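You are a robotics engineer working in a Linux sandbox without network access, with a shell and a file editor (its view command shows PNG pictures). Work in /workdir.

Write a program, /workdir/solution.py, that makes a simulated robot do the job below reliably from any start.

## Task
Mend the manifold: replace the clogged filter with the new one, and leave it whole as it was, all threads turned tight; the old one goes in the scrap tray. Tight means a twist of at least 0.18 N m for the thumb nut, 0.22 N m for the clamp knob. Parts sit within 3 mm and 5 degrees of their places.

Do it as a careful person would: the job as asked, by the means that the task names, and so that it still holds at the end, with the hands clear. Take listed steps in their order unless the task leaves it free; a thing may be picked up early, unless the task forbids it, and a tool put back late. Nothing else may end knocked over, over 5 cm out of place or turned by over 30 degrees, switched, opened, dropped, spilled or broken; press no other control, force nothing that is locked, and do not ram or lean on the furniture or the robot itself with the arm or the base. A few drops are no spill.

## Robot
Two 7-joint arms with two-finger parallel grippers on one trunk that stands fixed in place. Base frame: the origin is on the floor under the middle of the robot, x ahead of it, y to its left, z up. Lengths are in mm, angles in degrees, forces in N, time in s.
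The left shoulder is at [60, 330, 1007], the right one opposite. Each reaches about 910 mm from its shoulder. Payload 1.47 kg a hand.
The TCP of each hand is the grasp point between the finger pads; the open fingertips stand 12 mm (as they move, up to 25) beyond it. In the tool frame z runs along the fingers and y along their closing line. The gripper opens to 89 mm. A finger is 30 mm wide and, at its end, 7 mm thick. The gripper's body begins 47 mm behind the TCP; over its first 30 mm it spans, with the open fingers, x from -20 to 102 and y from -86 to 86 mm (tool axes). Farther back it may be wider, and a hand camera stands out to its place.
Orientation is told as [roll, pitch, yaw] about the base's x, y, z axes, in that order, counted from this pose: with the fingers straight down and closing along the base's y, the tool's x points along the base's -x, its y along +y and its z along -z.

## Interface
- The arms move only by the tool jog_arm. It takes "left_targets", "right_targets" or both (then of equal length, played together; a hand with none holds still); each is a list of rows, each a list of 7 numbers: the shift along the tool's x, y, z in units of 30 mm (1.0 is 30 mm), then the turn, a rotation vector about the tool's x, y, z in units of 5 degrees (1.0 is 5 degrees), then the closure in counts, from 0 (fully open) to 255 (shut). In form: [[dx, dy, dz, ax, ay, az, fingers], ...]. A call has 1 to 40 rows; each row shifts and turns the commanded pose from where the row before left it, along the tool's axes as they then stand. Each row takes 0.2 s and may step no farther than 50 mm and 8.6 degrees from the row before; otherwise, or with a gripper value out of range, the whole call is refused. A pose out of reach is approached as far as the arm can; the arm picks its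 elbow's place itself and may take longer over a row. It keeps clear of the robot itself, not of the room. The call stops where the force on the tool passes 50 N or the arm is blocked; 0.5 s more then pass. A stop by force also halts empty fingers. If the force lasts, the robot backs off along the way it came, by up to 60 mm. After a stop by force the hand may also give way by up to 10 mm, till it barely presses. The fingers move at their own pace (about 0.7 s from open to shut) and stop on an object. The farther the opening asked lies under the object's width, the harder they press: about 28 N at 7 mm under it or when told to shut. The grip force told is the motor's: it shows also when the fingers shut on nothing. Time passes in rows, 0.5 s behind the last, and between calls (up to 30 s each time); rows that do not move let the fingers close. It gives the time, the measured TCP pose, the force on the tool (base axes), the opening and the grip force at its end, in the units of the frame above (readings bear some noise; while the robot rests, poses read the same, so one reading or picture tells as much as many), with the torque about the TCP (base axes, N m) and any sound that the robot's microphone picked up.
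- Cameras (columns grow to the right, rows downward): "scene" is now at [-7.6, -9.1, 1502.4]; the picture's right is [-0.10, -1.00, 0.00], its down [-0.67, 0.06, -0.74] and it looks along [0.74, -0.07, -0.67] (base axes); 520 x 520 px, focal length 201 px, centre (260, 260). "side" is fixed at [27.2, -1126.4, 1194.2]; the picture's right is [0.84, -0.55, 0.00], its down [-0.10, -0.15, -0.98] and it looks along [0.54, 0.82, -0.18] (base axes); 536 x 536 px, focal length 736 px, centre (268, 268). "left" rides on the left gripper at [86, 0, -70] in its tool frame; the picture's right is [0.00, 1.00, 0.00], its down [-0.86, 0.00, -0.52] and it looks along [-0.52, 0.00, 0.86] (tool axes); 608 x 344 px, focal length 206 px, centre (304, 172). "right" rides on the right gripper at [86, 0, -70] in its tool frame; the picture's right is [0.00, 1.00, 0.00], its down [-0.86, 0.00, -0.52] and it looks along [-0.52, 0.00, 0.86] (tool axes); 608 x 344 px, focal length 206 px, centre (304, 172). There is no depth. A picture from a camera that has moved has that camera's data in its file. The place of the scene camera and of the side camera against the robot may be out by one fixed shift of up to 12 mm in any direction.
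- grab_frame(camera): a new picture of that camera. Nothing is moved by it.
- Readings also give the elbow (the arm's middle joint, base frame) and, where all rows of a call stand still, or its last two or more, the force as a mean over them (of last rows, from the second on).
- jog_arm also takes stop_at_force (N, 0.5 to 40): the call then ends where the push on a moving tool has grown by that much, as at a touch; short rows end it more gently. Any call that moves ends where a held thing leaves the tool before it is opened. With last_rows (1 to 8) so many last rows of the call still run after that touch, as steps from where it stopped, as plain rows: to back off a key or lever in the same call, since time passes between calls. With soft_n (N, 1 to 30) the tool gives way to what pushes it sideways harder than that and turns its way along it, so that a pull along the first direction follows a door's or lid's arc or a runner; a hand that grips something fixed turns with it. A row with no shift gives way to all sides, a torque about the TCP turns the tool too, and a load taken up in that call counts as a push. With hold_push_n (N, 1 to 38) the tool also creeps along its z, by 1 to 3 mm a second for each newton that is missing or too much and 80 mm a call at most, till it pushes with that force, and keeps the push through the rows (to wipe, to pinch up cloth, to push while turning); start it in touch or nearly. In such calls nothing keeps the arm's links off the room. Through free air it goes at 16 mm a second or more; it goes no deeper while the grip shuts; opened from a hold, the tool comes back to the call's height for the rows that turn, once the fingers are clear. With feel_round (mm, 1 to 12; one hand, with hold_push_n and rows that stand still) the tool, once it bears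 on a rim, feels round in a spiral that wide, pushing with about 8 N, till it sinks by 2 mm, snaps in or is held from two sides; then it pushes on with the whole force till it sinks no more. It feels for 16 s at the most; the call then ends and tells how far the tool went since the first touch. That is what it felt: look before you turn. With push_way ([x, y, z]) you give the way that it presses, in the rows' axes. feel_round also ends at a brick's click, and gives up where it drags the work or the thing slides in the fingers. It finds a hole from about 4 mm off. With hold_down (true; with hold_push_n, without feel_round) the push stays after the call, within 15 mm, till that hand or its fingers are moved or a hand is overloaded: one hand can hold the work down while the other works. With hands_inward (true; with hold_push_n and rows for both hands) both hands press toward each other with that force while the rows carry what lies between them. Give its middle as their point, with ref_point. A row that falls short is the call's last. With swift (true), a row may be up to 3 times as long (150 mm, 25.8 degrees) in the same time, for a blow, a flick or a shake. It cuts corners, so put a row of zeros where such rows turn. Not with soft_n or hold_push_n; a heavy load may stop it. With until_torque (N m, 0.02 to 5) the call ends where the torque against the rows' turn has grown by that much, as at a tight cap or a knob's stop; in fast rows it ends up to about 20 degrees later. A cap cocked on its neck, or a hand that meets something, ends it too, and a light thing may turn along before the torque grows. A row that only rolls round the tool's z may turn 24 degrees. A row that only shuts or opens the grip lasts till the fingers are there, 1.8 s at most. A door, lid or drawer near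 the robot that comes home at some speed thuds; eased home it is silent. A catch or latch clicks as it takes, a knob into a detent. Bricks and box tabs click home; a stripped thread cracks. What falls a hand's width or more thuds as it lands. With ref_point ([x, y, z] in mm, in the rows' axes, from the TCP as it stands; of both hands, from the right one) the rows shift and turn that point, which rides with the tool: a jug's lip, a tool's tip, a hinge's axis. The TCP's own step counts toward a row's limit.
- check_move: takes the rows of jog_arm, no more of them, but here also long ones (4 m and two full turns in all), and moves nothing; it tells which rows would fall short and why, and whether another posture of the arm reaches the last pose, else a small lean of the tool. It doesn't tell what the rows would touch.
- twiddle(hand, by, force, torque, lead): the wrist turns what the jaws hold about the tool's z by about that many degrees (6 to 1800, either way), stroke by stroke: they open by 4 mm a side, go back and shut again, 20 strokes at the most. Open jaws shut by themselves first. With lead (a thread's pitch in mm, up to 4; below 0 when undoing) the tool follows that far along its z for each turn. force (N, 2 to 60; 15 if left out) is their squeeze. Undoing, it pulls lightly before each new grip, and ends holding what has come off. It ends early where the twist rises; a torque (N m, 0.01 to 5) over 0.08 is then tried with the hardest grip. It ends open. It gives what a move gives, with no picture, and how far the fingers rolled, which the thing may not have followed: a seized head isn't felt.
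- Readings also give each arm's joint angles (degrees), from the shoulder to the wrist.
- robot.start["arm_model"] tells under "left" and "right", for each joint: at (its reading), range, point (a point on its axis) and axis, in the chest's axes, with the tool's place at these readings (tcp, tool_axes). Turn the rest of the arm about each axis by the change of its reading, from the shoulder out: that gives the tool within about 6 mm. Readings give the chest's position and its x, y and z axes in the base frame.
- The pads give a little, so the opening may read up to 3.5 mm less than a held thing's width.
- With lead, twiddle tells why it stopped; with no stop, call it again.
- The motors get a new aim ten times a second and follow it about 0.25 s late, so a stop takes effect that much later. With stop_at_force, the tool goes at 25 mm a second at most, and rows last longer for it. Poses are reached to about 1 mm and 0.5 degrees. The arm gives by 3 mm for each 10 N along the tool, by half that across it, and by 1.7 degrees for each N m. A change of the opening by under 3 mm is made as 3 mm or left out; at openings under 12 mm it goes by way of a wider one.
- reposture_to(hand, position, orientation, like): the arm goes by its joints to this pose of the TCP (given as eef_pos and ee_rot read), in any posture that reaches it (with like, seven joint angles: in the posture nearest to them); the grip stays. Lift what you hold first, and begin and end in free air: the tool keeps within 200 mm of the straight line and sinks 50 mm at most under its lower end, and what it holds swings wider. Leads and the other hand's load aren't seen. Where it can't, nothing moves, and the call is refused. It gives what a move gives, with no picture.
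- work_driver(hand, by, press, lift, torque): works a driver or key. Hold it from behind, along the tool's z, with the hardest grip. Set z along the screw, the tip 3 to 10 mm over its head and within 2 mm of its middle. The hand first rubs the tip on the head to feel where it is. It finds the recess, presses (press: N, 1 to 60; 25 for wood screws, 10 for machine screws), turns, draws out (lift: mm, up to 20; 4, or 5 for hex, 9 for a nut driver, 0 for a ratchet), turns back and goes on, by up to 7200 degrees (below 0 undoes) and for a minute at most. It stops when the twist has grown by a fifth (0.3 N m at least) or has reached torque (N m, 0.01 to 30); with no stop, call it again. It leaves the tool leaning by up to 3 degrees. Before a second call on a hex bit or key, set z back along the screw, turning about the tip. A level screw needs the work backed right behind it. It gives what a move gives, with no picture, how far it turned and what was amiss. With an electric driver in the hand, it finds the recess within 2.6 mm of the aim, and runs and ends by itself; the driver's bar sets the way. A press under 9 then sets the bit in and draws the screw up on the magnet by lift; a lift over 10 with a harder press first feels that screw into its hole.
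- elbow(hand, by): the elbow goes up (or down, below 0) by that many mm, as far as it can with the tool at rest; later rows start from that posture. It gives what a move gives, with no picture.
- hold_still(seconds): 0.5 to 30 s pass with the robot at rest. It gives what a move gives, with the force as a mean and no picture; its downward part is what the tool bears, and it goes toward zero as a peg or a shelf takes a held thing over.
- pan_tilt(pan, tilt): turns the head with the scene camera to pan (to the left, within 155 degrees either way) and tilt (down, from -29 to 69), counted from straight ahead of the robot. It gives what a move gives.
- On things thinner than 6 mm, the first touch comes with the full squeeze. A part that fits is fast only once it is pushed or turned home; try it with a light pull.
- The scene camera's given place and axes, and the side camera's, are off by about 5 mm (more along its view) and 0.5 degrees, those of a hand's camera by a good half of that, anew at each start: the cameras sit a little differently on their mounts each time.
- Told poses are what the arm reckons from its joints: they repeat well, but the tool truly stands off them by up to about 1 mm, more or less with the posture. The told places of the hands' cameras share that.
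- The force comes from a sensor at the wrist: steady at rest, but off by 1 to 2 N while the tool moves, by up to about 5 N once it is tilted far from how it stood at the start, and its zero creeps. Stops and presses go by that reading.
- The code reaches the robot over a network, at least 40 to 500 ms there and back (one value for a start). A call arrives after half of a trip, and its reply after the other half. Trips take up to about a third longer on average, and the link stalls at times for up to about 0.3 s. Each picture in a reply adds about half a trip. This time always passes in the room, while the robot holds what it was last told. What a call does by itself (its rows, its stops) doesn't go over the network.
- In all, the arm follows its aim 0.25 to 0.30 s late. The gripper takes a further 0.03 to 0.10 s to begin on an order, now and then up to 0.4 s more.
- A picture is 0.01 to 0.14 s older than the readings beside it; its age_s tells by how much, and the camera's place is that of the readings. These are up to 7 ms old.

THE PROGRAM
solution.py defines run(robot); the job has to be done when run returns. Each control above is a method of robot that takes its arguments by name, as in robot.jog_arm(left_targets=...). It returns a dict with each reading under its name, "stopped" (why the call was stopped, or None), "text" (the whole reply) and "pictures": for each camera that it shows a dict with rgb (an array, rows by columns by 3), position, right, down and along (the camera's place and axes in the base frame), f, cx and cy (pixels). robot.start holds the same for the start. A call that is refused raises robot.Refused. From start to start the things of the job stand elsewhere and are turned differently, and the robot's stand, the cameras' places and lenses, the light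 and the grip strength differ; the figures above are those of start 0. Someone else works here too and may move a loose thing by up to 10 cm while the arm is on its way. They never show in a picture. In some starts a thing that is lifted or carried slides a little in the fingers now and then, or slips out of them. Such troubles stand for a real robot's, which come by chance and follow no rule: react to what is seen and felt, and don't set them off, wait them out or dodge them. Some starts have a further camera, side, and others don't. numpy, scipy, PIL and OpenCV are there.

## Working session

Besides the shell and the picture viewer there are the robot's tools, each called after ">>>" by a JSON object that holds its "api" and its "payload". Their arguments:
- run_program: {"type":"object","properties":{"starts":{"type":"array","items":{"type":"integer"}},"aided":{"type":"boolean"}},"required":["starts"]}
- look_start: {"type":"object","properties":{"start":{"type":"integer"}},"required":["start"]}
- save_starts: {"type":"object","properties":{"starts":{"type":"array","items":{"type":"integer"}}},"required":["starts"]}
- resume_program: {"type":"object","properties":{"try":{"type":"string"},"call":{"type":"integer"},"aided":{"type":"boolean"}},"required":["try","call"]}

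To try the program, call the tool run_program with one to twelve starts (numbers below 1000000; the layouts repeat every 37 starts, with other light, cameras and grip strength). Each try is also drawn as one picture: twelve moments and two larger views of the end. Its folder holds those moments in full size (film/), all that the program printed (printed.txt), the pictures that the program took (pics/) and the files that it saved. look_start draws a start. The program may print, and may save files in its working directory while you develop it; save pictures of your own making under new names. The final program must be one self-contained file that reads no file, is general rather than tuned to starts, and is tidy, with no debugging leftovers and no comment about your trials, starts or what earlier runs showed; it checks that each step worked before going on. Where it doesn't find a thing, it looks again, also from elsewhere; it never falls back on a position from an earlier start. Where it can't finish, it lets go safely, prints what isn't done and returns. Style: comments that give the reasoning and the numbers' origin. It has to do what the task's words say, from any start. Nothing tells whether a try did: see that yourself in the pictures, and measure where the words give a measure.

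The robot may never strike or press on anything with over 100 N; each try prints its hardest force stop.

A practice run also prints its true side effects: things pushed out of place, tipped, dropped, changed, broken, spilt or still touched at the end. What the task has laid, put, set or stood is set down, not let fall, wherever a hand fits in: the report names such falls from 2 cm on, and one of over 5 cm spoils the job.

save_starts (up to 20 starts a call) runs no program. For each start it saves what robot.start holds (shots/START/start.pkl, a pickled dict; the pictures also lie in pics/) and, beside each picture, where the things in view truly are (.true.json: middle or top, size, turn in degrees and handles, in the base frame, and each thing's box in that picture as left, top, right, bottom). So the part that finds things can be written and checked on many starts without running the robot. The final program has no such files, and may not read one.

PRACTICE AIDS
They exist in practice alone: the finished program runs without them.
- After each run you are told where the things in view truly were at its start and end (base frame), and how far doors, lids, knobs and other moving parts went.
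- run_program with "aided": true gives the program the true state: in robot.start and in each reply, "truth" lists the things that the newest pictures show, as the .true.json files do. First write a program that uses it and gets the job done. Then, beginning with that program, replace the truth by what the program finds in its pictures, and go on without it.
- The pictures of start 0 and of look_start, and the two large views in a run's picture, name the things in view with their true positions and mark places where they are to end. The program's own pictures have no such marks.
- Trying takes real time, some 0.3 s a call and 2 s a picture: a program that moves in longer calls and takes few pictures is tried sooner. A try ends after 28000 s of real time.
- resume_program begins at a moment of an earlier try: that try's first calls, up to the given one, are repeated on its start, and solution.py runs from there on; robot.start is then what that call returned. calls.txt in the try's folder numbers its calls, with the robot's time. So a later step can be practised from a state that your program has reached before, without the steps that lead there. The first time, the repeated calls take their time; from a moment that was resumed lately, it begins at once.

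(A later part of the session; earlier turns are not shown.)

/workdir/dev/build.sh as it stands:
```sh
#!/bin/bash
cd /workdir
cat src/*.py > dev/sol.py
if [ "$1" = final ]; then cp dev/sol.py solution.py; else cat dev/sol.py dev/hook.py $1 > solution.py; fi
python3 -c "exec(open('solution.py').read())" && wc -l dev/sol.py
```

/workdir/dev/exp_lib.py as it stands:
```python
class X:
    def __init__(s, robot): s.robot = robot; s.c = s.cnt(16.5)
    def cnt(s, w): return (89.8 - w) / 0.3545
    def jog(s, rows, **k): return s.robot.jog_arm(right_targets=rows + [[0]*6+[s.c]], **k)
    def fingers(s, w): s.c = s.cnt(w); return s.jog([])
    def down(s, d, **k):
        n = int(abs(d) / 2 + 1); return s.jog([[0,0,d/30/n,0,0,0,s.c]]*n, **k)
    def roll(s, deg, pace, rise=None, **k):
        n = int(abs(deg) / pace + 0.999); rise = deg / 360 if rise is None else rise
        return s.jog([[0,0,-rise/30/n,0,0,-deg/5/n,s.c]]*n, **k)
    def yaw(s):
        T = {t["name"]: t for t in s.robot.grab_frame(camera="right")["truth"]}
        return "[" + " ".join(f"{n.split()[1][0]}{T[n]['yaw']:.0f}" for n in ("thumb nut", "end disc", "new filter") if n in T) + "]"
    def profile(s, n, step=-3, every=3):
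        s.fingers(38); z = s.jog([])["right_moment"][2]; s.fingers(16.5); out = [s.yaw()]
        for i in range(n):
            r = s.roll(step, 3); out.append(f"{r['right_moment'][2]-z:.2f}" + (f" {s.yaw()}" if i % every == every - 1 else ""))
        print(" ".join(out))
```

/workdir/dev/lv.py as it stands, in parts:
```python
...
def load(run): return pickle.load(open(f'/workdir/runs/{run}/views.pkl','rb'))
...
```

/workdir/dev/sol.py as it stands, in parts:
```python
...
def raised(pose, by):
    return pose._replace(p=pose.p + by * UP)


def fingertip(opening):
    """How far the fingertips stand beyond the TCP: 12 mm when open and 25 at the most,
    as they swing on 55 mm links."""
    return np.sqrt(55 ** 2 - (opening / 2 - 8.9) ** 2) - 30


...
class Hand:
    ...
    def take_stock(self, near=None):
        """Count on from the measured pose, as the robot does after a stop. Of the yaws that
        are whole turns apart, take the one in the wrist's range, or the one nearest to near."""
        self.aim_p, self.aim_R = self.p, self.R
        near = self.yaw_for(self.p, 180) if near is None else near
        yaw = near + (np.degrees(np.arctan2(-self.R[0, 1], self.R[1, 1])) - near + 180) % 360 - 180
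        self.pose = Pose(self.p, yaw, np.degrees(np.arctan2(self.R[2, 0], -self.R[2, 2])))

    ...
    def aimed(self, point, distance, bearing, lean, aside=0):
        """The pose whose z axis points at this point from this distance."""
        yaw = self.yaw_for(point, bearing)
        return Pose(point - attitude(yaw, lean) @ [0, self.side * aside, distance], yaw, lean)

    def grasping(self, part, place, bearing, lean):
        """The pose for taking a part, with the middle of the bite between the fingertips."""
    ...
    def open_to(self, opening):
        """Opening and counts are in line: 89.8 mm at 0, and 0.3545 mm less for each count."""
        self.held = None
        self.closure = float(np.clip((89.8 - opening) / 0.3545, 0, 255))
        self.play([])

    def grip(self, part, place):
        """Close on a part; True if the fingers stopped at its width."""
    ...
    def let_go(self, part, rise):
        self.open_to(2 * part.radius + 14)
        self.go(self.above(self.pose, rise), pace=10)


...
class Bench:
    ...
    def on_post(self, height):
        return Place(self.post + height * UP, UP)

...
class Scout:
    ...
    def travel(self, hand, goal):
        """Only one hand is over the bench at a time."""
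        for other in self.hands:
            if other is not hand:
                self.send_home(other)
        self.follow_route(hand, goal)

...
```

>>> {"api": "resume_program", "payload": {"try": "033_start30", "call": 399, "aided": true}}

```text
start 30: the program crashed; ended at 753 s after 2 calls; force stops 0; side effects: none; picture: runs/038_start30/film.png
truly, at the start (base frame, mm): bowl seal middle [640.0, -100.0, 782.0], turned -90.0 degrees; new filter middle [661.0, -277.0, 770.0], turned -11.0 degrees; filter bowl middle [640.0, -100.0, 831.0], turned -90.0 degrees; fiber washer middle [640.0, -100.0, 880.0], turned -90.0 degrees; clamp knob middle [640.0, -100.0, 894.0], turned -90.0 degrees; scrap top [722.0, 234.0, 744.0], turned -99.0 degrees
truly, at the end (base frame, mm): bowl seal middle [640.0, -100.0, 782.0], turned -90.0 degrees; filter core middle [640.0, -100.0, 818.0], turned -89.0 degrees; new filter middle [639.0, -100.0, 818.0], turned 7.0 degrees; filter bowl middle [581.0, -400.0, 787.0], turned -89.0 degrees; fiber washer middle [750.0, -209.0, 742.0], turned -69.0 degrees; thumb nut middle [640.0, -100.0, 859.0], turned -67.0 degrees; clamp knob middle [580.0, 39.0, 752.0], turned 179.0 degrees; clogged filter middle [721.0, 238.0, 774.0], turned -96.0 degrees; scrap top [722.0, 234.0, 744.0], turned -99.0 degrees; scrap tray middle [722.0, 234.0, 755.0], turned -99.0 degrees; leaflet middle [1003.0, -196.0, 873.0], turned -100.0 degrees
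Traceback (most recent call last):
  File "solution.py", line 26, in run
    shot()
    ~~~~^^
  File "solution.py", line 24, in shot
    out.append((T["thumb nut"]["yaw"], T["thumb nut"]["centre"][2], T.get("end disc", {}).get("yaw"), r["pictures"]["right"], r["right_eef_pos"]))
                                                                                                                              ~^^^^^^^^^^^^^^^^^
KeyError: 'right_eef_pos'
```

```bash
cd /workdir; sed -i 's/, r\["right_eef_pos"\]))/))/' solution.py; tail -12 solution.py
```

```text
def run(robot):
    x = X(robot); out = []
    def shot():
        x.fingers(60); r = robot.grab_frame(camera="right"); T = {t["name"]: t for t in r["truth"]}
        out.append((T["thumb nut"]["yaw"], T["thumb nut"]["centre"][2], T.get("end disc", {}).get("yaw"), r["pictures"]["right"]))
        print(out[-1][:3], end=" ")
    shot()
    for k in range(7):
        x.fingers(16.5)
        for j in range(2): print("%.2f" % x.roll(15, 5)["right_moment"][2], end=" ")
        x.fingers(40); x.roll(-30, 15); shot()
    pickle.dump(out, open("z.pkl", "wb"))
```

>>> {"api": "resume_program", "payload": {"try": "020_start31", "call": 152, "aided": true}}

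```text
start 31: the program ran to its end; ended at 335 s after 51 calls; force stops 0; side effects: none; picture: runs/039_start31/film.png
truly, at the start (base frame, mm): bowl seal middle [640.0, -50.0, 782.0], turned -90.0 degrees; new filter middle [683.0, -320.0, 770.0], turned -21.0 degrees; filter bowl middle [640.0, -50.0, 831.0], turned -90.0 degrees; fiber washer middle [640.0, -50.0, 880.0], turned -90.0 degrees; clamp knob middle [640.0, -50.0, 894.0], turned -90.0 degrees; scrap top [615.0, 263.0, 744.0], turned -60.0 degrees
truly, at the end (base frame, mm): bowl seal middle [640.0, -50.0, 782.0], turned -90.0 degrees; new filter middle [683.0, -320.0, 770.0], turned -21.0 degrees; end disc middle [640.0, -50.0, 851.0], turned -87.0 degrees; filter bowl middle [581.0, 91.0, 787.0], turned -91.0 degrees; fiber washer middle [670.0, -200.0, 742.0], turned -88.0 degrees; thumb nut middle [640.0, -50.0, 860.0], turned 116.0 degrees; clamp knob middle [581.0, -190.0, 752.0], turned 169.0 degrees; clogged filter middle [640.0, -50.0, 818.0], turned -89.0 degrees; scrap top [615.0, 263.0, 744.0], turned -60.0 degrees; scrap tray middle [615.0, 263.0, 755.0], turned -60.0 degrees; leaflet middle [991.0, 28.0, 873.0], turned -82.0 degrees
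(-90.0, 859.0, -90.0) -0.02 -0.03 (-62.0, 859.0, -89.0) -0.03 0.00 (-33.0, 859.0, -88.0) 0.01 0.04 (-3.0, 860.0, -87.0) 0.04 0.04 (27.0, 860.0, -87.0) 0.04 0.04 (57.0, 860.0, -87.0) 0.02 0.04 (86.0, 860.0, -87.0) 0.00 0.04 (116.0, 860.0, -87.0)
```

>>> {"api": "resume_program", "payload": {"try": "020_start30", "call": 413, "aided": true}}

```text
start 30: the program ran to its end; ended at 842 s after 51 calls; force stops 0; side effects: none; picture: runs/040_start30/film.png
truly, at the start (base frame, mm): bowl seal middle [640.0, -100.0, 782.0], turned -90.0 degrees; new filter middle [661.0, -277.0, 770.0], turned -11.0 degrees; filter bowl middle [640.0, -100.0, 831.0], turned -90.0 degrees; fiber washer middle [640.0, -100.0, 880.0], turned -90.0 degrees; clamp knob middle [640.0, -100.0, 894.0], turned -90.0 degrees; scrap top [722.0, 234.0, 744.0], turned -99.0 degrees
truly, at the end (base frame, mm): bowl seal middle [640.0, -100.0, 782.0], turned -90.0 degrees; new filter middle [639.0, -100.0, 818.0], turned 7.0 degrees; end disc middle [640.0, -100.0, 851.0], turned -75.0 degrees; filter bowl middle [581.0, -400.0, 787.0], turned -89.0 degrees; fiber washer middle [750.0, -209.0, 742.0], turned -69.0 degrees; thumb nut middle [640.0, -100.0, 860.0], turned 174.0 degrees; clamp knob middle [580.0, 39.0, 752.0], turned 179.0 degrees; clogged filter middle [721.0, 238.0, 774.0], turned -96.0 degrees; scrap top [722.0, 234.0, 744.0], turned -99.0 degrees; scrap tray middle [722.0, 234.0, 755.0], turned -99.0 degrees; leaflet middle [1003.0, -196.0, 873.0], turned -100.0 degrees
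(-33.0, 859.0, -75.0) -0.07 0.00 (-6.0, 859.0, -75.0) 0.01 0.04 (24.0, 860.0, -75.0) 0.03 0.01 (54.0, 860.0, -75.0) 0.02 0.02 (84.0, 860.0, -75.0) 0.04 0.02 (114.0, 860.0, -75.0) 0.04 0.02 (144.0, 860.0, -75.0) 0.03 0.02 (174.0, 860.0, -75.0)
```

>>> {"api": "resume_program", "payload": {"try": "033_start30", "call": 399, "aided": true}}

```text
start 30: the program ran to its end; ended at 810 s after 51 calls; force stops 0; side effects: none; picture: runs/041_start30/film.png
truly, at the start (base frame, mm): bowl seal middle [640.0, -100.0, 782.0], turned -90.0 degrees; new filter middle [661.0, -277.0, 770.0], turned -11.0 degrees; filter bowl middle [640.0, -100.0, 831.0], turned -90.0 degrees; fiber washer middle [640.0, -100.0, 880.0], turned -90.0 degrees; clamp knob middle [640.0, -100.0, 894.0], turned -90.0 degrees; scrap top [722.0, 234.0, 744.0], turned -99.0 degrees
truly, at the end (base frame, mm): bowl seal middle [640.0, -100.0, 782.0], turned -90.0 degrees; filter core middle [640.0, -100.0, 818.0], turned -89.0 degrees; new filter middle [639.0, -100.0, 818.0], turned 7.0 degrees; filter bowl middle [581.0, -400.0, 787.0], turned -89.0 degrees; fiber washer middle [750.0, -209.0, 742.0], turned -69.0 degrees; thumb nut middle [640.0, -100.0, 860.0], turned 142.0 degrees; clamp knob middle [580.0, 39.0, 752.0], turned 179.0 degrees; clogged filter middle [721.0, 238.0, 774.0], turned -96.0 degrees; scrap top [722.0, 234.0, 744.0], turned -99.0 degrees; scrap tray middle [722.0, 234.0, 755.0], turned -99.0 degrees; leaflet middle [1003.0, -196.0, 873.0], turned -100.0 degrees
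(-67.0, 859.0, None) -0.09 0.01 (-38.0, 859.0, None) 0.00 -0.02 (-8.0, 859.0, None) 0.00 0.00 (21.0, 860.0, None) 0.01 0.01 (52.0, 860.0, None) 0.02 0.01 (81.0, 860.0, None) 0.01 0.01 (112.0, 860.0, None) 0.00 0.00 (142.0, 860.0, None)
```

```bash
cd /workdir; cat > dev/zz.py <<'E'
import pickle,numpy as np,cv2
rows=[]
for r in ('039_start31','040_start30','041_start30'):
    Z=pickle.load(open(f'runs/{r}/z.pkl','rb'))
    rows.append(np.hstack([cv2.resize(Z[i][3]['rgb'][130:290,254:354],None,fx=2.5,fy=2.5,interpolation=cv2.INTER_CUBIC) for i in (0,1,3,7)]))
cv2.imwrite('dev/m.png',np.vstack(rows)[...,::-1])
E
python3 dev/zz.py
```

```text
(no output)
```

View /workdir/dev/m.png

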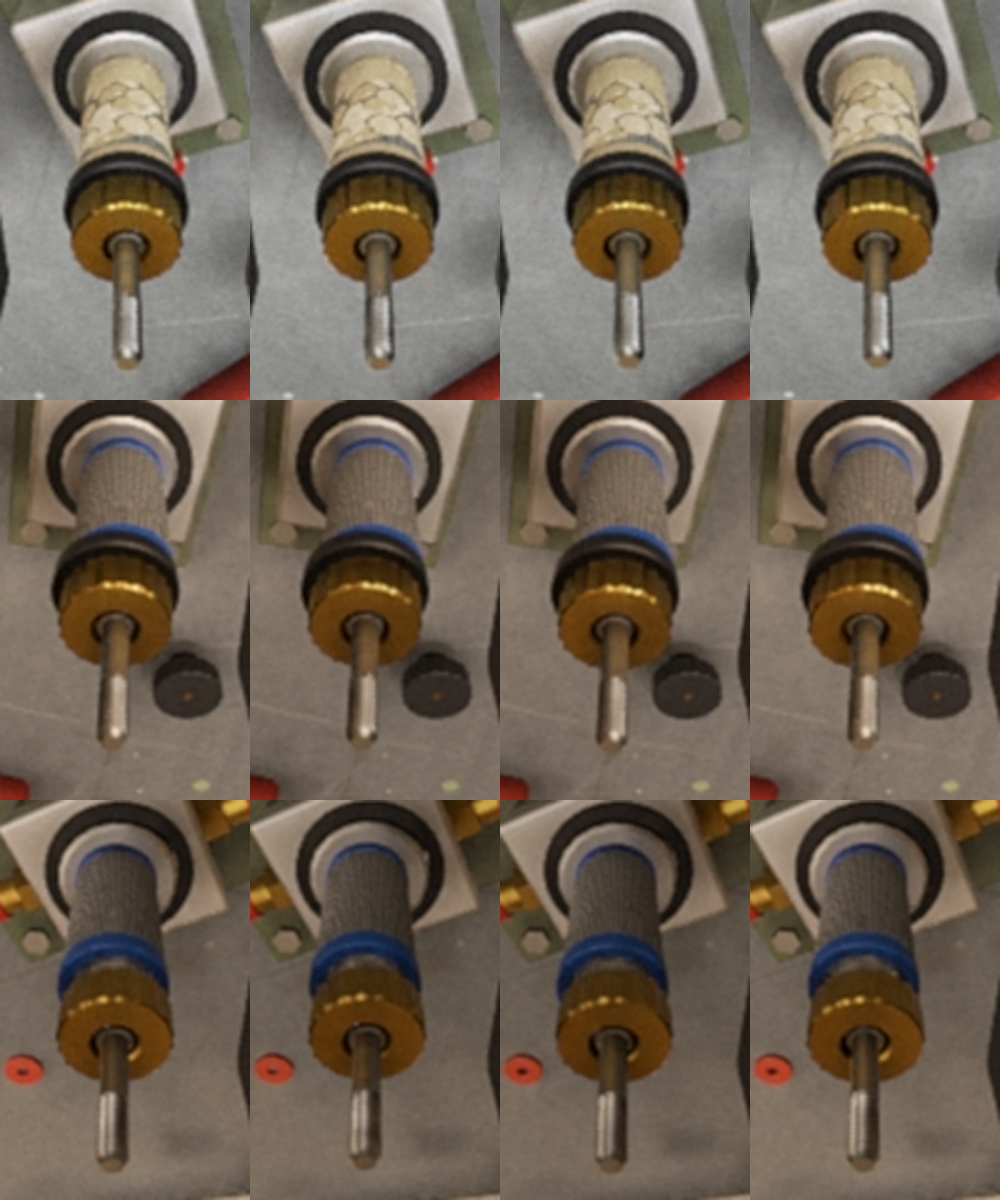

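```bash
cd /workdir; cat > dev/zz.py <<'E'
import pickle,numpy as np,cv2
from scipy.optimize import least_squares
from scipy.ndimage import map_coordinates, gaussian_filter
def proj(p,P):
    d=P-np.array(p['position']); return np.stack([d@p['right'],d@p['down']],-1)/(d@p['along'])[...,None]*p['f']+[p['cx']-.5,p['cy']-.5]
def reg(a,b,mask,s0):
    y,x=np.nonzero(mask); A=a[y,x]
    f=lambda s:(np.stack([map_coordinates(b[...,c],[y+s[1],x+s[0]],order=3,prefilter=False) for c in range(3)],-1)*s[2]-np.stack([map_coordinates(a[...,c],[y,x],order=3,prefilter=False) for c in range(3)],-1)).ravel()
    return least_squares(f,[*s0,1],loss='soft_l1',f_scale=3).x[:2]
def disc(c,rx,ry):
    y,x=np.indices((344,608)); return ((x-c[0])/rx)**2+((y-c[1])/ry)**2<1
for r,nut,tip,base in (('039_start31',(304.5,227),(304.5,273),(304,158)),('040_start30',(300,221),(299.5,265),(301,152)),('041_start30',(300,226),(299,273),(300,162))):
    Z=pickle.load(open(f'runs/{r}/z.pkl','rb')); I=[gaussian_filter(z[3]['rgb'].astype(float),(0.8,0.8,0)) for z in Z]
    y,x=np.indices((344,608))
    mn=disc(nut,26,20)&~disc(nut,17,11)&(y>nut[1]+2)&(abs(x-nut[0])>9); mt=disc(tip,9,9); mb=disc(base,33,28)&(y<base[1])
    print(r)
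    for z,im in zip(Z,I):
        s=[reg(I[-1],im,m,(0,0)) for m in (mn,mt,mb)]
        # nut top 125, tip 155, base 44: shifts go as 1/distance
        dn,dt,db=1/112,1/88,1/185; ref=s[2]+(s[1]-s[2])*(dn-db)/(dt-db)
        print(f"  yaw {z[0]:5.0f} nut-ref dy {(s[0]-ref)[1]:.2f} dx {(s[0]-ref)[0]:.2f}  raw {s[0][1]:.2f} {s[1][1]:.2f} {s[2][1]:.2f}")
E
python3 dev/zz.py
```

```text
039_start31
  yaw   -90 nut-ref dy -0.69 dx 0.06  raw -0.23 0.81 -0.02
  yaw   -62 nut-ref dy -0.68 dx 0.02  raw -0.24 0.63 0.15
  yaw   -33 nut-ref dy -0.46 dx -0.03  raw -0.46 -0.11 0.16
  yaw    -3 nut-ref dy -0.33 dx -0.04  raw -0.36 -0.04 -0.01
  yaw    27 nut-ref dy -0.30 dx 0.08  raw 0.21 0.66 0.29
  yaw    57 nut-ref dy -0.14 dx -0.05  raw 0.41 0.88 0.07
  yaw    86 nut-ref dy -0.23 dx -0.10  raw -0.25 -0.13 0.15
  yaw   116 nut-ref dy 0.00 dx 0.00  raw 0.00 0.00 0.00
040_start30
  yaw   -33 nut-ref dy -0.57 dx 0.15  raw -0.70 -0.02 -0.28
  yaw    -6 nut-ref dy -0.66 dx 0.25  raw -0.81 -0.23 -0.04
  yaw    24 nut-ref dy -0.49 dx 0.08  raw -0.91 -0.46 -0.38
  yaw    54 nut-ref dy -0.46 dx 0.13  raw 0.39 1.27 0.22
  yaw    84 nut-ref dy -0.34 dx 0.07  raw -0.03 0.57 -0.05
  yaw   114 nut-ref dy -0.24 dx 0.13  raw -0.10 0.53 -0.41
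  yaw   144 nut-ref dy -0.20 dx 0.07  raw 0.05 0.65 -0.33
  yaw   174 nut-ref dy 0.00 dx 0.00  raw 0.00 0.00 0.00
041_start30
  yaw   -67 nut-ref dy -0.89 dx 0.00  raw -0.55 0.40 0.24
  yaw   -38 nut-ref dy -0.83 dx 0.04  raw -1.26 -0.55 -0.26
  yaw    -8 nut-ref dy -0.72 dx -0.05  raw -0.39 0.75 -0.28
  yaw    21 nut-ref dy -0.57 dx -0.12  raw 0.03 0.87 0.21
  yaw    52 nut-ref dy -0.44 dx 0.04  raw -0.25 0.35 -0.03
  yaw    81 nut-ref dy -0.43 dx -0.07  raw 0.71 1.67 0.37
  yaw   112 nut-ref dy -0.27 dx -0.03  raw -0.14 0.26 -0.04
  yaw   142 nut-ref dy 0.00 dx 0.00  raw 0.00 0.00 0.00
```

```bash
cd /workdir; cat dev/exp_lib.py > solution.py; cat >> solution.py <<'E'
def run(robot):
    x = X(robot)
    def tighten(tag, back):
        x.fingers(38); z = x.jog([])["right_moment"][2]; x.fingers(16.5)
        r = x.roll(-back - 20, 8, until_torque=0.1); out = [tag, x.yaw()]
        for i in range(6): out.append("%.2f" % (x.roll(-3, 3)["right_moment"][2] - z))
        print(" ".join(out), x.yaw())
    x.roll(200, 20); x.fingers(46); x.down(7); x.fingers(23); x.roll(15, 5, 0); x.fingers(46); x.roll(-15, 5, 0); x.down(-7)
    tighten("disc+15", 200)
    x.roll(200, 20); x.fingers(46); x.down(7); x.fingers(23); x.roll(-37, 5, 0); x.fingers(46); x.roll(37, 5, 0); x.down(-7)
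    tighten("disc-22", 200)
    for k in range(9):
        x.fingers(16.5); x.roll(240, 23.9)
        if k < 8: x.fingers(38); x.roll(-240, 23.9, 0)
    x.roll(30, 10); x.down(-6); print("off", x.yaw(), [t["centre"] for t in robot.grab_frame(camera="right")["truth"] if t["name"] == "thumb nut"])
    x.jog([[0,0,1/30,0,0,0,x.c]]*14, stop_at_force=5)
    for k in range(8):
        x.fingers(16.5); x.roll(-240, 23.9, -0.67 - (k == 0)); x.fingers(38); x.roll(240, 23.9, 1.0 * (k == 0))
    tighten("re-engaged", 240)
E
```

```text
(no output)
```

>>> {"api": "resume_program", "payload": {"try": "020_start30", "call": 413, "aided": true}}

```text
start 30: the program ran to its end; ended at 1012 s after 123 calls; force stops 0; side effects: mf nut is still touched; picture: runs/042_start30/film.png
truly, at the start (base frame, mm): bowl seal middle [640.0, -100.0, 782.0], turned -90.0 degrees; new filter middle [661.0, -277.0, 770.0], turned -11.0 degrees; filter bowl middle [640.0, -100.0, 831.0], turned -90.0 degrees; fiber washer middle [640.0, -100.0, 880.0], turned -90.0 degrees; clamp knob middle [640.0, -100.0, 894.0], turned -90.0 degrees; scrap top [722.0, 234.0, 744.0], turned -99.0 degrees
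truly, at the end (base frame, mm): bowl seal middle [640.0, -100.0, 782.0], turned -90.0 degrees; new filter middle [639.0, -100.0, 818.0], turned 7.0 degrees; end disc middle [640.0, -101.0, 851.0], turned -98.0 degrees; filter bowl middle [581.0, -400.0, 787.0], turned -89.0 degrees; fiber washer middle [750.0, -209.0, 742.0], turned -69.0 degrees; thumb nut middle [640.0, -100.0, 859.0], turned 31.0 degrees; clamp knob middle [580.0, 39.0, 752.0], turned 179.0 degrees; clogged filter middle [721.0, 238.0, 774.0], turned -96.0 degrees; scrap top [722.0, 234.0, 744.0], turned -99.0 degrees; scrap tray middle [722.0, 234.0, 755.0], turned -99.0 degrees; leaflet middle [1003.0, -196.0, 873.0], turned -100.0 degrees
disc+15 [n-15 d-60 f7] 0.10 0.11 0.13 0.20 0.26 0.26 [n-31 d-60 f7]
disc-22 [n-17 d-97 f7] 0.10 0.15 0.17 0.18 0.18 0.26 [n-33 d-98 f7]
off [n-5 d-98 f7] [[639.0, -100.0, 871.0]]
re-engaged [n47 d-98 f7] 0.13 0.09 0.16 0.20 0.22 0.28 [n31 d-98 f7]
```

```bash
cd /workdir; cat > /tmp/x2.py <<'E'
def experiment(s):
    h, b = s.main, s.bench
    def yaws():
        T = {t["name"]: t for t in h.robot.grab_frame(camera=h.name)["truth"]}
        return "[" + " ".join(f"{n.split()[1][0]}{T[n]['yaw']:.0f}" for n in ("thumb nut", "end disc", "new filter", "filter core") if n in T) + "]"
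    def at_nut(bearing):
        h.open_to(40); g = h.grasping(NUT, b.on_post(NUT.seat), bearing, 0); s.travel(h, raised(g, 50)); h.go(g, pace=8); return g
    def loosen():
        at_nut(180 - 100 * h.side); h.grip(NUT, b.on_post(114)); h.roll(200, 0.55); h.let_go(NUT, 50)
    def tighten(tag):
        at_nut(180 + 135 * h.side); z = h.twist; h.grip(NUT, b.on_post(114)); h.roll(-225, -0.5, 8, until_torque=0.1); out = [tag, yaws()]
        for i in range(6): h.roll(-3); out.append("%.2f" % (h.twist - z))
        print(" ".join(out), yaws()); h.let_go(NUT, 50)
    def at_filter(turn, shift, lift=0):
        h.open_to(50); pt = b.post + 80 * UP
        far, near = h.aimed(pt, 90, 180, 55), h.aimed(pt, fingertip(28) - 12, 180, 55)
        s.travel(h, raised(far, 30)); h.go(far); h.go(near, pace=8); z = h.twist; h.open_to(19); out = []
        for k in (1, 2, 3):
            p = h.aimed(pt + np.array([*shift, lift]) * k / 3, fingertip(28) - 12, 180 + h.side * turn * k / 3, 55); h.go(p, bound=True); out.append(f"{h.twist - z:.2f}/{np.round(h.force, 1)}")
        if lift: h.go(raised(p, -lift), bound=True)
        h.open_to(50); h.take_stock(); print("filter", h.opening, *out); h.go(far, pace=10)
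    loosen(); at_filter(0, (0, 0)); tighten("gripped")
    loosen(); at_filter(15, (0, 0)); tighten("turned")
    loosen(); at_filter(0, (0.7, 0.5)); tighten("shifted")
Job.steps = lambda s: [("x", experiment, (s,))]
E
python3 dev/mkresume.py 020_start30 10 /tmp/x2.py
```

```text
1471 dev/sol.py
call 416   786.7 #416 > bring(filter bowl,fn,fn)
```

>>> {"api": "resume_program", "payload": {"try": "020_start30", "call": 416, "aided": true}}

```text
start 30: the program ran to its end; ended at 812 s after 14 calls; force stops 0; side effects: none; picture: runs/043_start30/film.png
truly, at the start (base frame, mm): bowl seal middle [640.0, -100.0, 782.0], turned -90.0 degrees; new filter middle [661.0, -277.0, 770.0], turned -11.0 degrees; filter bowl middle [640.0, -100.0, 831.0], turned -90.0 degrees; fiber washer middle [640.0, -100.0, 880.0], turned -90.0 degrees; clamp knob middle [640.0, -100.0, 894.0], turned -90.0 degrees; scrap top [722.0, 234.0, 744.0], turned -99.0 degrees
truly, at the end (base frame, mm): bowl seal middle [640.0, -100.0, 782.0], turned -90.0 degrees; new filter middle [639.0, -100.0, 818.0], turned 7.0 degrees; end disc middle [640.0, -100.0, 851.0], turned -75.0 degrees; filter bowl middle [581.0, -400.0, 787.0], turned -89.0 degrees; fiber washer middle [750.0, -209.0, 742.0], turned -69.0 degrees; thumb nut middle [640.0, -100.0, 860.0], turned 166.0 degrees; clamp knob middle [580.0, 39.0, 752.0], turned 179.0 degrees; clogged filter middle [721.0, 238.0, 774.0], turned -96.0 degrees; scrap top [722.0, 234.0, 744.0], turned -99.0 degrees; scrap tray middle [722.0, 234.0, 755.0], turned -99.0 degrees
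Stopped: the right arm fell short of a pose.
Not done: x.
t 812.3 calls 428 views 0 cpu 0
```

```bash
cd /workdir; tail -12 runs/043_start30/trace.txt | cut -c1-170; sed -i 's/, 55)/, 42)/g; s/pt = b.post + 80/pt = b.post + 72/; s/h.aimed(pt, 90, 180/h.aimed(pt, 75, 180/' /tmp/x2.py; python3 dev/mkresume.py 020_start30 10 /tmp/x2.py
```

```text
  789.5 #418 go(right,([640.24 -100.13 931.45],-258.39,0),pace=35) = True err [0.66 -0.67 -0.05] z 931.4 yaw -258 F [0.20 0.00 -0.20] M 0.010 w 39.6 g 0.0
  791.8 #419 go(right,([640.24 -100.13 881.45],-258.39,0),pace=8) = True err [-0.24 0.73 0.25] z 881.7 yaw -258 F [0.10 0.00 -0.10] M 0.020 w 39.6 g 0.1
  793.7 #420 grip(right,thumb nut,([640.24 -100.13 854.60],[0.00 0.00 1.00])) = True err [-0.04 0.73 0.45] z 881.9 yaw -258 F [0.20 0.00 0.30] M 0.010 w 25.2 g 27.6
  796.5 #421 roll(right,200,0.55) = True err [0.26 -0.27 0.50] z 882.5 yaw -58 F [-0.20 -3.20 0.20] M -0.010 w 25.2 g 26.9
  799.6 #423 go(right,([640.24 -100.13 932.00],-58.39,0),pace=10) = True err [0.46 0.23 0.60] z 932.6 yaw -58 F [0.00 -0.20 -0.20] M 0.010 w 39.2 g 0.1
  801.9 #425 go(right,([640.24 -100.13 947.22],-58.39,0),pace=35) = True err [0.06 -0.07 -0.02] z 947.2 yaw -58 F [0.10 0.00 -0.10] M 0.020 w 49.1 g 0.1
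  806.3 #426 go(right,([571.70 -127.28 947.22],-158.39,55),pace=35) = True err [0.90 -1.02 0.18] z 947.4 yaw -158 F [-0.70 -0.20 0.60] M 0.000 w 49.1 g 0.0
  807.4 #427 ! go(right,([571.70 -127.28 902.22],-158.39,55),pace=35) Mishap the right arm fell short of a pose
  807.4 #427 > withdraw(left)
  807.4 #427 > withdraw(right)
  812.3 #428  go(right,([450.10 -399.90 1052.00],-180.00,0.00),pace=35) = True err [0.10 -0.30 1.60] z 1053.6 yaw -180 F [-0.10 -0.10 -0.10] M 0.010 w 49.1 g 0.1
1471 dev/sol.py
call 416   786.7 #416 > bring(filter bowl,fn,fn)
```

```bash
cd /workdir; sed -i 's/, 42)/, 55)/g; s/pt = b.post + 72/pt = b.post + 80/; s/        h.open_to(50); pt = /        h = s.hands[0]; h.open_to(50); pt = /' /tmp/x2.py; python3 dev/mkresume.py 020_start30 10 /tmp/x2.py
```

```text
1471 dev/sol.py
call 416   786.7 #416 > bring(filter bowl,fn,fn)
```

>>> {"api": "resume_program", "payload": {"try": "020_start30", "call": 416, "aided": true}}

```text
start 30: the program ran to its end; ended at 987 s after 108 calls; force stops 0; side effects: none; picture: runs/044_start30/film.png
truly, at the start (base frame, mm): bowl seal middle [640.0, -100.0, 782.0], turned -90.0 degrees; new filter middle [661.0, -277.0, 770.0], turned -11.0 degrees; filter bowl middle [640.0, -100.0, 831.0], turned -90.0 degrees; fiber washer middle [640.0, -100.0, 880.0], turned -90.0 degrees; clamp knob middle [640.0, -100.0, 894.0], turned -90.0 degrees; scrap top [722.0, 234.0, 744.0], turned -99.0 degrees
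truly, at the end (base frame, mm): bowl seal middle [640.0, -100.0, 782.0], turned -90.0 degrees; new filter middle [641.0, -99.0, 818.0], turned 21.0 degrees; end disc middle [640.0, -100.0, 851.0], turned -61.0 degrees; filter bowl middle [581.0, -400.0, 787.0], turned -89.0 degrees; fiber washer middle [750.0, -209.0, 742.0], turned -69.0 degrees; thumb nut middle [640.0, -100.0, 859.0], turned -25.0 degrees; clamp knob middle [580.0, 39.0, 752.0], turned 179.0 degrees; clogged filter middle [721.0, 238.0, 774.0], turned -96.0 degrees; scrap top [722.0, 234.0, 744.0], turned -99.0 degrees; scrap tray middle [722.0, 234.0, 755.0], turned -99.0 degrees
filter 49.6 0.04/[-0.1  1.  -0.4] 0.04/[-0.2  1.  -0.5] 0.03/[-0.1  1.  -0.4]
gripped [n-15 d-74 f7] 0.11 0.12 0.11 0.14 0.23 0.22 [n-30 d-74 f7]
filter 49.6 -0.02/[ 0.   1.5 -0.9] -0.04/[ 0.1  1.5 -0.8] -0.05/[ 0.3  1.5 -1.1]
turned [n-36 d-61 f22] 0.26 0.30 0.29 0.27 0.25 0.15 [n-38 d-61 f22]
filter 50.0 0.03/[ 0.1  1.3 -0.7] 0.03/[ 0.2  1.4 -0.7] 0.02/[ 0.4  1.4 -0.7]
shifted [n-14 d-61 f21] 0.10 0.07 0.10 0.13 0.14 0.18 [n-25 d-61 f21]
t 986.6 calls 522 views 0 cpu 1
```

```bash
cd /workdir; sed -n 237,247p runs/020_start30/trace.txt | cut -c1-110; cat dev/exp_lib.py > solution.py; cat >> solution.py <<'E'
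def run(robot):
    x = X(robot)
    def yaw():
        T = {t["name"]: t for t in robot.grab_frame(camera="right")["truth"]}
        return "[" + " ".join(f"{n.split()[1][0]}{T[n]['yaw']:.0f}" for n in ("thumb nut", "end disc", "clogged filter", "new filter") if n in T) + "]"
    def decay(d):
        x.fingers(38); z = x.jog([])["right_moment"][2]; x.fingers(16.5)
        out = ["%.2f" % (x.roll(d, 3)["right_moment"][2] - z)]
        for t in (0.5, 1, 3, 8): out.append("%.2f" % (robot.hold_still(seconds=t)["right_moment"][2] - z))
        print("nut", d, *out, yaw())
    def disc():
        x.fingers(46); z = x.jog([])["right_moment"][2]; x.down(7); x.fingers(23); out = [yaw()]
        for d in (-3, -3, -3, 3, 3, 3): out.append("%.2f" % (x.roll(d, 3, 0)["right_moment"][2] - z) + (yaw() if len(out) in (3, 6) else ""))
        x.fingers(46); x.down(-7); print("disc", *out)
    decay(-6); decay(-15); disc(); decay(21); disc(); decay(30); disc(); decay(30); disc(); decay(20); disc()
E
```

```text
  265.8 #147 > bring(thumb nut,fn,None)
  265.8 #147  > take_off(thumb nut,fn)
  270.8 #148   go(right,([640.24 -100.13 928.45],-293.39,0),pace=35) = True err [1.66 -0.27 1.15] z 929.6 yaw 
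  275.4 #150   go(right,([640.24 -100.13 883.45],-293.39,0),pace=4,touch=6) = True err [0.46 -0.17 -0.05] z 88
  276.5 #151   go(right,([640.24 -100.13 881.45],-293.39,0)) = True err [0.66 0.13 0.15] z 881.6 yaw -293 F [-
  276.5 #151   > unscrew(right,thumb nut)
  277.6 #152    go(right,([640.24 -100.13 881.45],-293.39,0)) = True err [-0.44 0.13 0.15] z 881.6 yaw -293 F 
  279.5 #153    grip(right,thumb nut,([640.24 -100.13 854.60],[0.00 0.00 1.00])) = True err [-0.24 0.03 0.15] 
  283.0 #154    roll(right,270,0.75) = True err [-0.14 0.13 -0.00] z 882.2 yaw -23 F [-0.20 0.00 -1.90] M 0.01
  287.4 #156    roll(right,-270) = True err [-0.44 0.23 0.90] z 883.1 yaw -293 F [-0.20 0.00 -0.10] M 0.010 w 
  288.5 #157    go(right,([640.24 -100.13 882.20],-293.39,0)) = True err [-0.34 0.13 0.90] z 883.1 yaw -293 F 
```

```bash
cd /workdir; tail -17 solution.py; ls runs | tail -3
```

```text
            r = s.roll(step, 3); out.append(f"{r['right_moment'][2]-z:.2f}" + (f" {s.yaw()}" if i % every == every - 1 else ""))
        print(" ".join(out))
def run(robot):
    x = X(robot)
    def yaw():
        T = {t["name"]: t for t in robot.grab_frame(camera="right")["truth"]}
        return "[" + " ".join(f"{n.split()[1][0]}{T[n]['yaw']:.0f}" for n in ("thumb nut", "end disc", "clogged filter", "new filter") if n in T) + "]"
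    def decay(d):
        x.fingers(38); z = x.jog([])["right_moment"][2]; x.fingers(16.5)
        out = ["%.2f" % (x.roll(d, 3)["right_moment"][2] - z)]
        for t in (0.5, 1, 3, 8): out.append("%.2f" % (robot.hold_still(seconds=t)["right_moment"][2] - z))
        print("nut", d, *out, yaw())
    def disc():
        x.fingers(46); z = x.jog([])["right_moment"][2]; x.down(7); x.fingers(23); out = [yaw()]
        for d in (-3, -3, -3, 3, 3, 3): out.append("%.2f" % (x.roll(d, 3, 0)["right_moment"][2] - z) + (yaw() if len(out) in (3, 6) else ""))
        x.fingers(46); x.down(-7); print("disc", *out)
    decay(-6); decay(-15); disc(); decay(21); disc(); decay(30); disc(); decay(30); disc(); decay(20); disc()
042_start30
043_start30
044_start30
```

>>> {"api": "resume_program", "payload": {"try": "020_start30", "call": 152, "aided": true}}

```text
start 30: the program ran to its end; ended at 483 s after 129 calls; force stops 0; side effects: none; picture: runs/045_start30/film.png
truly, at the start (base frame, mm): bowl seal middle [640.0, -100.0, 782.0], turned -90.0 degrees; new filter middle [661.0, -277.0, 770.0], turned -11.0 degrees; filter bowl middle [640.0, -100.0, 831.0], turned -90.0 degrees; fiber washer middle [640.0, -100.0, 880.0], turned -90.0 degrees; clamp knob middle [640.0, -100.0, 894.0], turned -90.0 degrees; scrap top [722.0, 234.0, 744.0], turned -99.0 degrees
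truly, at the end (base frame, mm): bowl seal middle [640.0, -100.0, 782.0], turned -90.0 degrees; new filter middle [661.0, -277.0, 770.0], turned -11.0 degrees; end disc middle [640.0, -100.0, 851.0], turned -98.0 degrees; filter bowl middle [581.0, -400.0, 787.0], turned -89.0 degrees; fiber washer middle [750.0, -209.0, 742.0], turned -69.0 degrees; thumb nut middle [640.0, -100.0, 859.0], turned -8.0 degrees; clamp knob middle [580.0, 39.0, 752.0], turned 179.0 degrees; clogged filter middle [640.0, -100.0, 818.0], turned -98.0 degrees; scrap top [722.0, 234.0, 744.0], turned -99.0 degrees; scrap tray middle [722.0, 234.0, 755.0], turned -99.0 degrees; leaflet middle [1003.0, -196.0, 873.0], turned -100.0 degrees
nut -6 0.08 0.04 0.05 0.04 0.04 [n-96 d-91 f-90 f-11]
nut -15 0.10 0.01 0.00 0.00 0.00 [n-101 d-92 f-91 f-11]
disc [n-101 d-92 f-91 f-11] 0.22 0.31 0.33[n-103 d-94 f-92 f-11] -0.15 -0.21 -0.26[n-101 d-92 f-91 f-11]
nut 21 -0.03 -0.01 -0.01 -0.01 -0.01 [n-81 d-91 f-90 f-11]
disc [n-80 d-91 f-91 f-11] 0.43 0.38 0.31[n-82 d-93 f-93 f-11] -0.24 -0.23 -0.15[n-81 d-91 f-91 f-11]
nut 30 -0.04 -0.02 -0.02 -0.02 -0.01 [n-51 d-90 f-91 f-11]
disc [n-51 d-90 f-91 f-11] 0.29 0.33 0.30[n-57 d-96 f-96 f-11] -0.17 -0.15 -0.09[n-56 d-95 f-95 f-11]
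nut 30 -0.02 -0.01 -0.01 -0.01 0.00 [n-26 d-94 f-95 f-11]
disc [n-26 d-94 f-95 f-11] 0.17 0.16 0.20[n-35 d-103 f-103 f-11] -0.18 -0.17 -0.16[n-30 d-98 f-98 f-11]
nut 20 0.00 0.01 0.01 0.02 0.01 [n-10 d-97 f-98 f-11]
disc [n-10 d-97 f-98 f-11] 0.05 0.07 0.08[n-15 d-106 f-106 f-11] -0.07 -0.04 -0.04[n-8 d-98 f-98 f-11]
```

```bash
cd /workdir; cat dev/exp_lib.py > solution.py; cat >> solution.py <<'E'
def run(robot):
    x = X(robot)
    for torque in (0.2, 0.3, 0.6):
        x.fingers(16.5); x.roll(150, 20); x.fingers(38); a = x.yaw()
        r = robot.twiddle(hand="right", by=300, force=40, torque=torque, lead=1)
        print(torque, a, x.yaw(), [l[:260] for l in r["text"].split("\n") if "twist" in l or "roll" in l][:2], r["stopped"])
E
```

```text
(no output)
```

>>> {"api": "resume_program", "payload": {"try": "020_start30", "call": 413, "aided": true}}

```text
start 30: the program ran to its end; ended at 843 s after 18 calls; force stops 0; side effects: none; picture: runs/046_start30/film.png
truly, at the start (base frame, mm): bowl seal middle [640.0, -100.0, 782.0], turned -90.0 degrees; new filter middle [661.0, -277.0, 770.0], turned -11.0 degrees; filter bowl middle [640.0, -100.0, 831.0], turned -90.0 degrees; fiber washer middle [640.0, -100.0, 880.0], turned -90.0 degrees; clamp knob middle [640.0, -100.0, 894.0], turned -90.0 degrees; scrap top [722.0, 234.0, 744.0], turned -99.0 degrees
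truly, at the end (base frame, mm): bowl seal middle [640.0, -100.0, 782.0], turned -90.0 degrees; new filter middle [639.0, -100.0, 818.0], turned 7.0 degrees; end disc middle [640.0, -100.0, 851.0], turned -75.0 degrees; filter bowl middle [581.0, -400.0, 787.0], turned -89.0 degrees; fiber washer middle [750.0, -209.0, 742.0], turned -69.0 degrees; thumb nut middle [640.0, -100.0, 859.0], turned -39.0 degrees; clamp knob middle [580.0, 39.0, 752.0], turned 179.0 degrees; clogged filter middle [721.0, 238.0, 774.0], turned -96.0 degrees; scrap top [722.0, 234.0, 744.0], turned -99.0 degrees; scrap tray middle [722.0, 234.0, 755.0], turned -99.0 degrees; leaflet middle [1003.0, -196.0, 873.0], turned -100.0 degrees
0.2 [n114 d-75 f7] [n-29 d-75 f7] ['fingers rolled: 129.0', 'stopped: the twist at the wrist rose to the torque asked for'] the twist at the wrist rose to the torque asked for
0.3 [n120 d-75 f7] [n-39 d-75 f7] ['fingers rolled: 158.0', 'stopped: the twist at the wrist rose to the torque asked for'] the twist at the wrist rose to the torque asked for
0.6 [n-16 d-75 f7] [n-39 d-75 f7] ['fingers rolled: 300.0'] None
```

```bash
cd /workdir; cat dev/exp_lib.py > solution.py; cat >> solution.py <<'E'
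def run(robot):
    x = X(robot)
    w = robot.start["right_opening"]; name = "thumb nut" if w < 30 else "clamp knob"; w = 25.5 if w < 30 else 38
    def yaw(): return "[%.0f]" % next(t["yaw"] for t in robot.grab_frame(camera="right")["truth"] if t["name"] == name)
    x.fingers(w + 12); z = x.jog([[0]*6+[x.c]]*4)["right_moment"][2]; x.fingers(w - 9)
    for step in (3, -3):
        out = [yaw()]
        for i in range(16):
            x.roll(step, 3); out.append("%.2f" % (robot.hold_still(seconds=1)["right_moment"][2] - z) + (yaw() if i % 4 == 3 else ""))
        print(" ".join(out))
E
cp solution.py /tmp/prof.py
```

```text
(no output)
```

>>> {"api": "resume_program", "payload": {"try": "033_start30", "call": 399, "aided": true}}

```text
start 30: the program ran to its end; ended at 847 s after 77 calls; force stops 0; side effects: mf nut is still touched; picture: runs/047_start30/film.png
truly, at the start (base frame, mm): bowl seal middle [640.0, -100.0, 782.0], turned -90.0 degrees; new filter middle [661.0, -277.0, 770.0], turned -11.0 degrees; filter bowl middle [640.0, -100.0, 831.0], turned -90.0 degrees; fiber washer middle [640.0, -100.0, 880.0], turned -90.0 degrees; clamp knob middle [640.0, -100.0, 894.0], turned -90.0 degrees; scrap top [722.0, 234.0, 744.0], turned -99.0 degrees
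truly, at the end (base frame, mm): bowl seal middle [640.0, -100.0, 782.0], turned -90.0 degrees; filter core middle [640.0, -100.0, 818.0], turned -89.0 degrees; new filter middle [639.0, -100.0, 818.0], turned 7.0 degrees; end disc middle [760.0, -290.0, 743.0], turned -93.0 degrees; filter bowl middle [581.0, -400.0, 787.0], turned -89.0 degrees; fiber washer middle [750.0, -209.0, 742.0], turned -69.0 degrees; thumb nut middle [640.0, -100.0, 859.0], turned -68.0 degrees; clamp knob middle [580.0, 39.0, 752.0], turned 179.0 degrees; clogged filter middle [721.0, 238.0, 774.0], turned -96.0 degrees; scrap top [722.0, 234.0, 744.0], turned -99.0 degrees; scrap tray middle [722.0, 234.0, 755.0], turned -99.0 degrees; leaflet middle [1003.0, -196.0, 873.0], turned -100.0 degrees
[-67] -0.23 -0.19 -0.14 -0.14[-57] -0.11 -0.12 -0.06 -0.07[-45] -0.02 0.00 -0.01 0.00[-33] -0.02 -0.01 -0.01 0.01[-21]
[-21] 0.00 0.02 0.00 0.02[-33] 0.01 0.01 0.02 0.06[-45] 0.10 0.09 0.13 0.14[-57] 0.19 0.18 0.18 0.15[-68]
```

>>> {"api": "resume_program", "payload": {"try": "020_start30", "call": 413, "aided": true}}

```text
start 30: the program ran to its end; ended at 879 s after 77 calls; force stops 0; side effects: mf nut is still touched; picture: runs/048_start30/film.png
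truly, at the start (base frame, mm): bowl seal middle [640.0, -100.0, 782.0], turned -90.0 degrees; new filter middle [661.0, -277.0, 770.0], turned -11.0 degrees; filter bowl middle [640.0, -100.0, 831.0], turned -90.0 degrees; fiber washer middle [640.0, -100.0, 880.0], turned -90.0 degrees; clamp knob middle [640.0, -100.0, 894.0], turned -90.0 degrees; scrap top [722.0, 234.0, 744.0], turned -99.0 degrees
truly, at the end (base frame, mm): bowl seal middle [640.0, -100.0, 782.0], turned -90.0 degrees; new filter middle [639.0, -100.0, 818.0], turned 7.0 degrees; end disc middle [640.0, -100.0, 851.0], turned -76.0 degrees; filter bowl middle [581.0, -400.0, 787.0], turned -89.0 degrees; fiber washer middle [750.0, -209.0, 742.0], turned -69.0 degrees; thumb nut middle [640.0, -100.0, 859.0], turned -32.0 degrees; clamp knob middle [580.0, 39.0, 752.0], turned 179.0 degrees; clogged filter middle [721.0, 238.0, 774.0], turned -96.0 degrees; scrap top [722.0, 234.0, 744.0], turned -99.0 degrees; scrap tray middle [722.0, 234.0, 755.0], turned -99.0 degrees; leaflet middle [1003.0, -196.0, 873.0], turned -100.0 degrees
[-33] -0.02 -0.08 -0.09 -0.07[-26] -0.05 -0.06 -0.05 -0.05[-14] -0.03 -0.04 -0.02 -0.03[-1] -0.03 -0.03 -0.03 -0.01[11]
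[11] -0.01 -0.02 -0.02 0.01[-1] 0.00 0.00 0.02 0.02[-13] 0.03 0.03 0.05 0.07[-24] 0.09 0.10 0.07 0.17[-32]
```

>>> {"api": "resume_program", "payload": {"try": "020_start30", "call": 550, "aided": true}}

```text
start 30: the program ran to its end; ended at 1139 s after 77 calls; force stops 0; side effects: mf knob is still touched; picture: runs/049_start30/film.png
truly, at the start (base frame, mm): bowl seal middle [640.0, -100.0, 782.0], turned -90.0 degrees; new filter middle [661.0, -277.0, 770.0], turned -11.0 degrees; filter bowl middle [640.0, -100.0, 831.0], turned -90.0 degrees; fiber washer middle [640.0, -100.0, 880.0], turned -90.0 degrees; clamp knob middle [640.0, -100.0, 894.0], turned -90.0 degrees; scrap top [722.0, 234.0, 744.0], turned -99.0 degrees
truly, at the end (base frame, mm): bowl seal middle [640.0, -100.0, 782.0], turned -90.0 degrees; new filter middle [639.0, -100.0, 818.0], turned 7.0 degrees; end disc middle [640.0, -100.0, 851.0], turned -75.0 degrees; filter bowl middle [641.0, -100.0, 831.0], turned -60.0 degrees; fiber washer middle [640.0, -100.0, 880.0], turned -55.0 degrees; thumb nut middle [640.0, -100.0, 859.0], turned -33.0 degrees; clamp knob middle [640.0, -100.0, 894.0], turned -79.0 degrees; clogged filter middle [721.0, 238.0, 774.0], turned -96.0 degrees; scrap top [722.0, 234.0, 744.0], turned -99.0 degrees; leaflet middle [1003.0, -196.0, 873.0], turned -100.0 degrees; scrap tray middle [722.0, 234.0, 755.0], turned -99.0 degrees
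[-80] -0.06 -0.05 -0.06 -0.03[-68] -0.04 -0.04 -0.05 -0.04[-56] -0.04 -0.04 -0.03 -0.03[-44] -0.04 -0.02 -0.03 -0.03[-32]
[-32] 0.02 0.04 0.05 0.04[-44] 0.05 0.04 0.05 0.06[-56] 0.06 0.06 0.08 0.07[-68] 0.10 0.10 0.15 0.16[-79]
```

```bash
cd /workdir; sed -e 's/"new filter", "filter core"/"clogged filter", "filter core"/' -e '/^    loosen(); at_filter/d' -e '/^Job.steps/d' /tmp/x2.py > /tmp/x3.py; cat >> /tmp/x3.py <<'E'
    loosen(); tighten("control")
    loosen(); at_filter(0, (0, 0)); tighten("gripped")
    loosen(); at_filter(12, (0, 0)); tighten("turned")
    loosen(); at_filter(0, (1.2, 0.8)); tighten("shifted")
Job.steps = lambda s: [("x", experiment, (s,))]
E
python3 dev/mkresume.py 020_start30 4 /tmp/x3.py
```

```text
1471 dev/sol.py
call 147   265.8 #147 > bring(thumb nut,fn,None)
```

>>> {"api": "resume_program", "payload": {"try": "020_start30", "call": 147, "aided": true}}

```text
start 30: the program ran to its end; ended at 512 s after 136 calls; force stops 0; side effects: none; picture: runs/050_start30/film.png
truly, at the start (base frame, mm): bowl seal middle [640.0, -100.0, 782.0], turned -90.0 degrees; new filter middle [661.0, -277.0, 770.0], turned -11.0 degrees; filter bowl middle [640.0, -100.0, 831.0], turned -90.0 degrees; fiber washer middle [640.0, -100.0, 880.0], turned -90.0 degrees; clamp knob middle [640.0, -100.0, 894.0], turned -90.0 degrees; scrap top [722.0, 234.0, 744.0], turned -99.0 degrees
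truly, at the end (base frame, mm): bowl seal middle [640.0, -100.0, 782.0], turned -90.0 degrees; new filter middle [661.0, -277.0, 770.0], turned -11.0 degrees; filter bowl middle [581.0, -400.0, 787.0], turned -89.0 degrees; fiber washer middle [750.0, -209.0, 742.0], turned -69.0 degrees; clamp knob middle [580.0, 39.0, 752.0], turned 179.0 degrees; clogged filter middle [641.0, -100.0, 818.0], turned -79.0 degrees; scrap top [722.0, 234.0, 744.0], turned -99.0 degrees; scrap tray middle [722.0, 234.0, 755.0], turned -99.0 degrees
control [n-59 d-90 f-90] 0.07 0.04 0.05 0.05 0.05 0.12 [n-76 d-93 f-91]
filter 50.0 0.02/[0.  1.6 0. ] 0.01/[0.  1.8 0.1] 0.02/[0.1 1.8 0.1]
gripped [n-31 d-93 f-91] 0.09 0.11 0.17 0.12 0.13 0.10 [n-41 d-93 f-91]
filter 50.0 -0.01/[ 0.3  1.7 -0.3] -0.04/[ 0.4  1.6 -0.5] -0.06/[ 0.6  1.8 -0.7]
turned [n-34 d-82 f-79] 0.10 0.08 0.16 0.14 0.19 0.23 [n-45 d-82 f-79]
filter 49.6 0.00/[ 0.2  1.6 -0.4] 0.01/[ 0.3  1.5 -0.3] 0.00/[ 0.3  1.5 -0.5]
shifted [n-29 d-83 f-79] 0.08 0.11 0.14 0.18 0.14 0.10 [n-39 d-83 f-79]
t 512.2 calls 281 views 0 cpu 1
```

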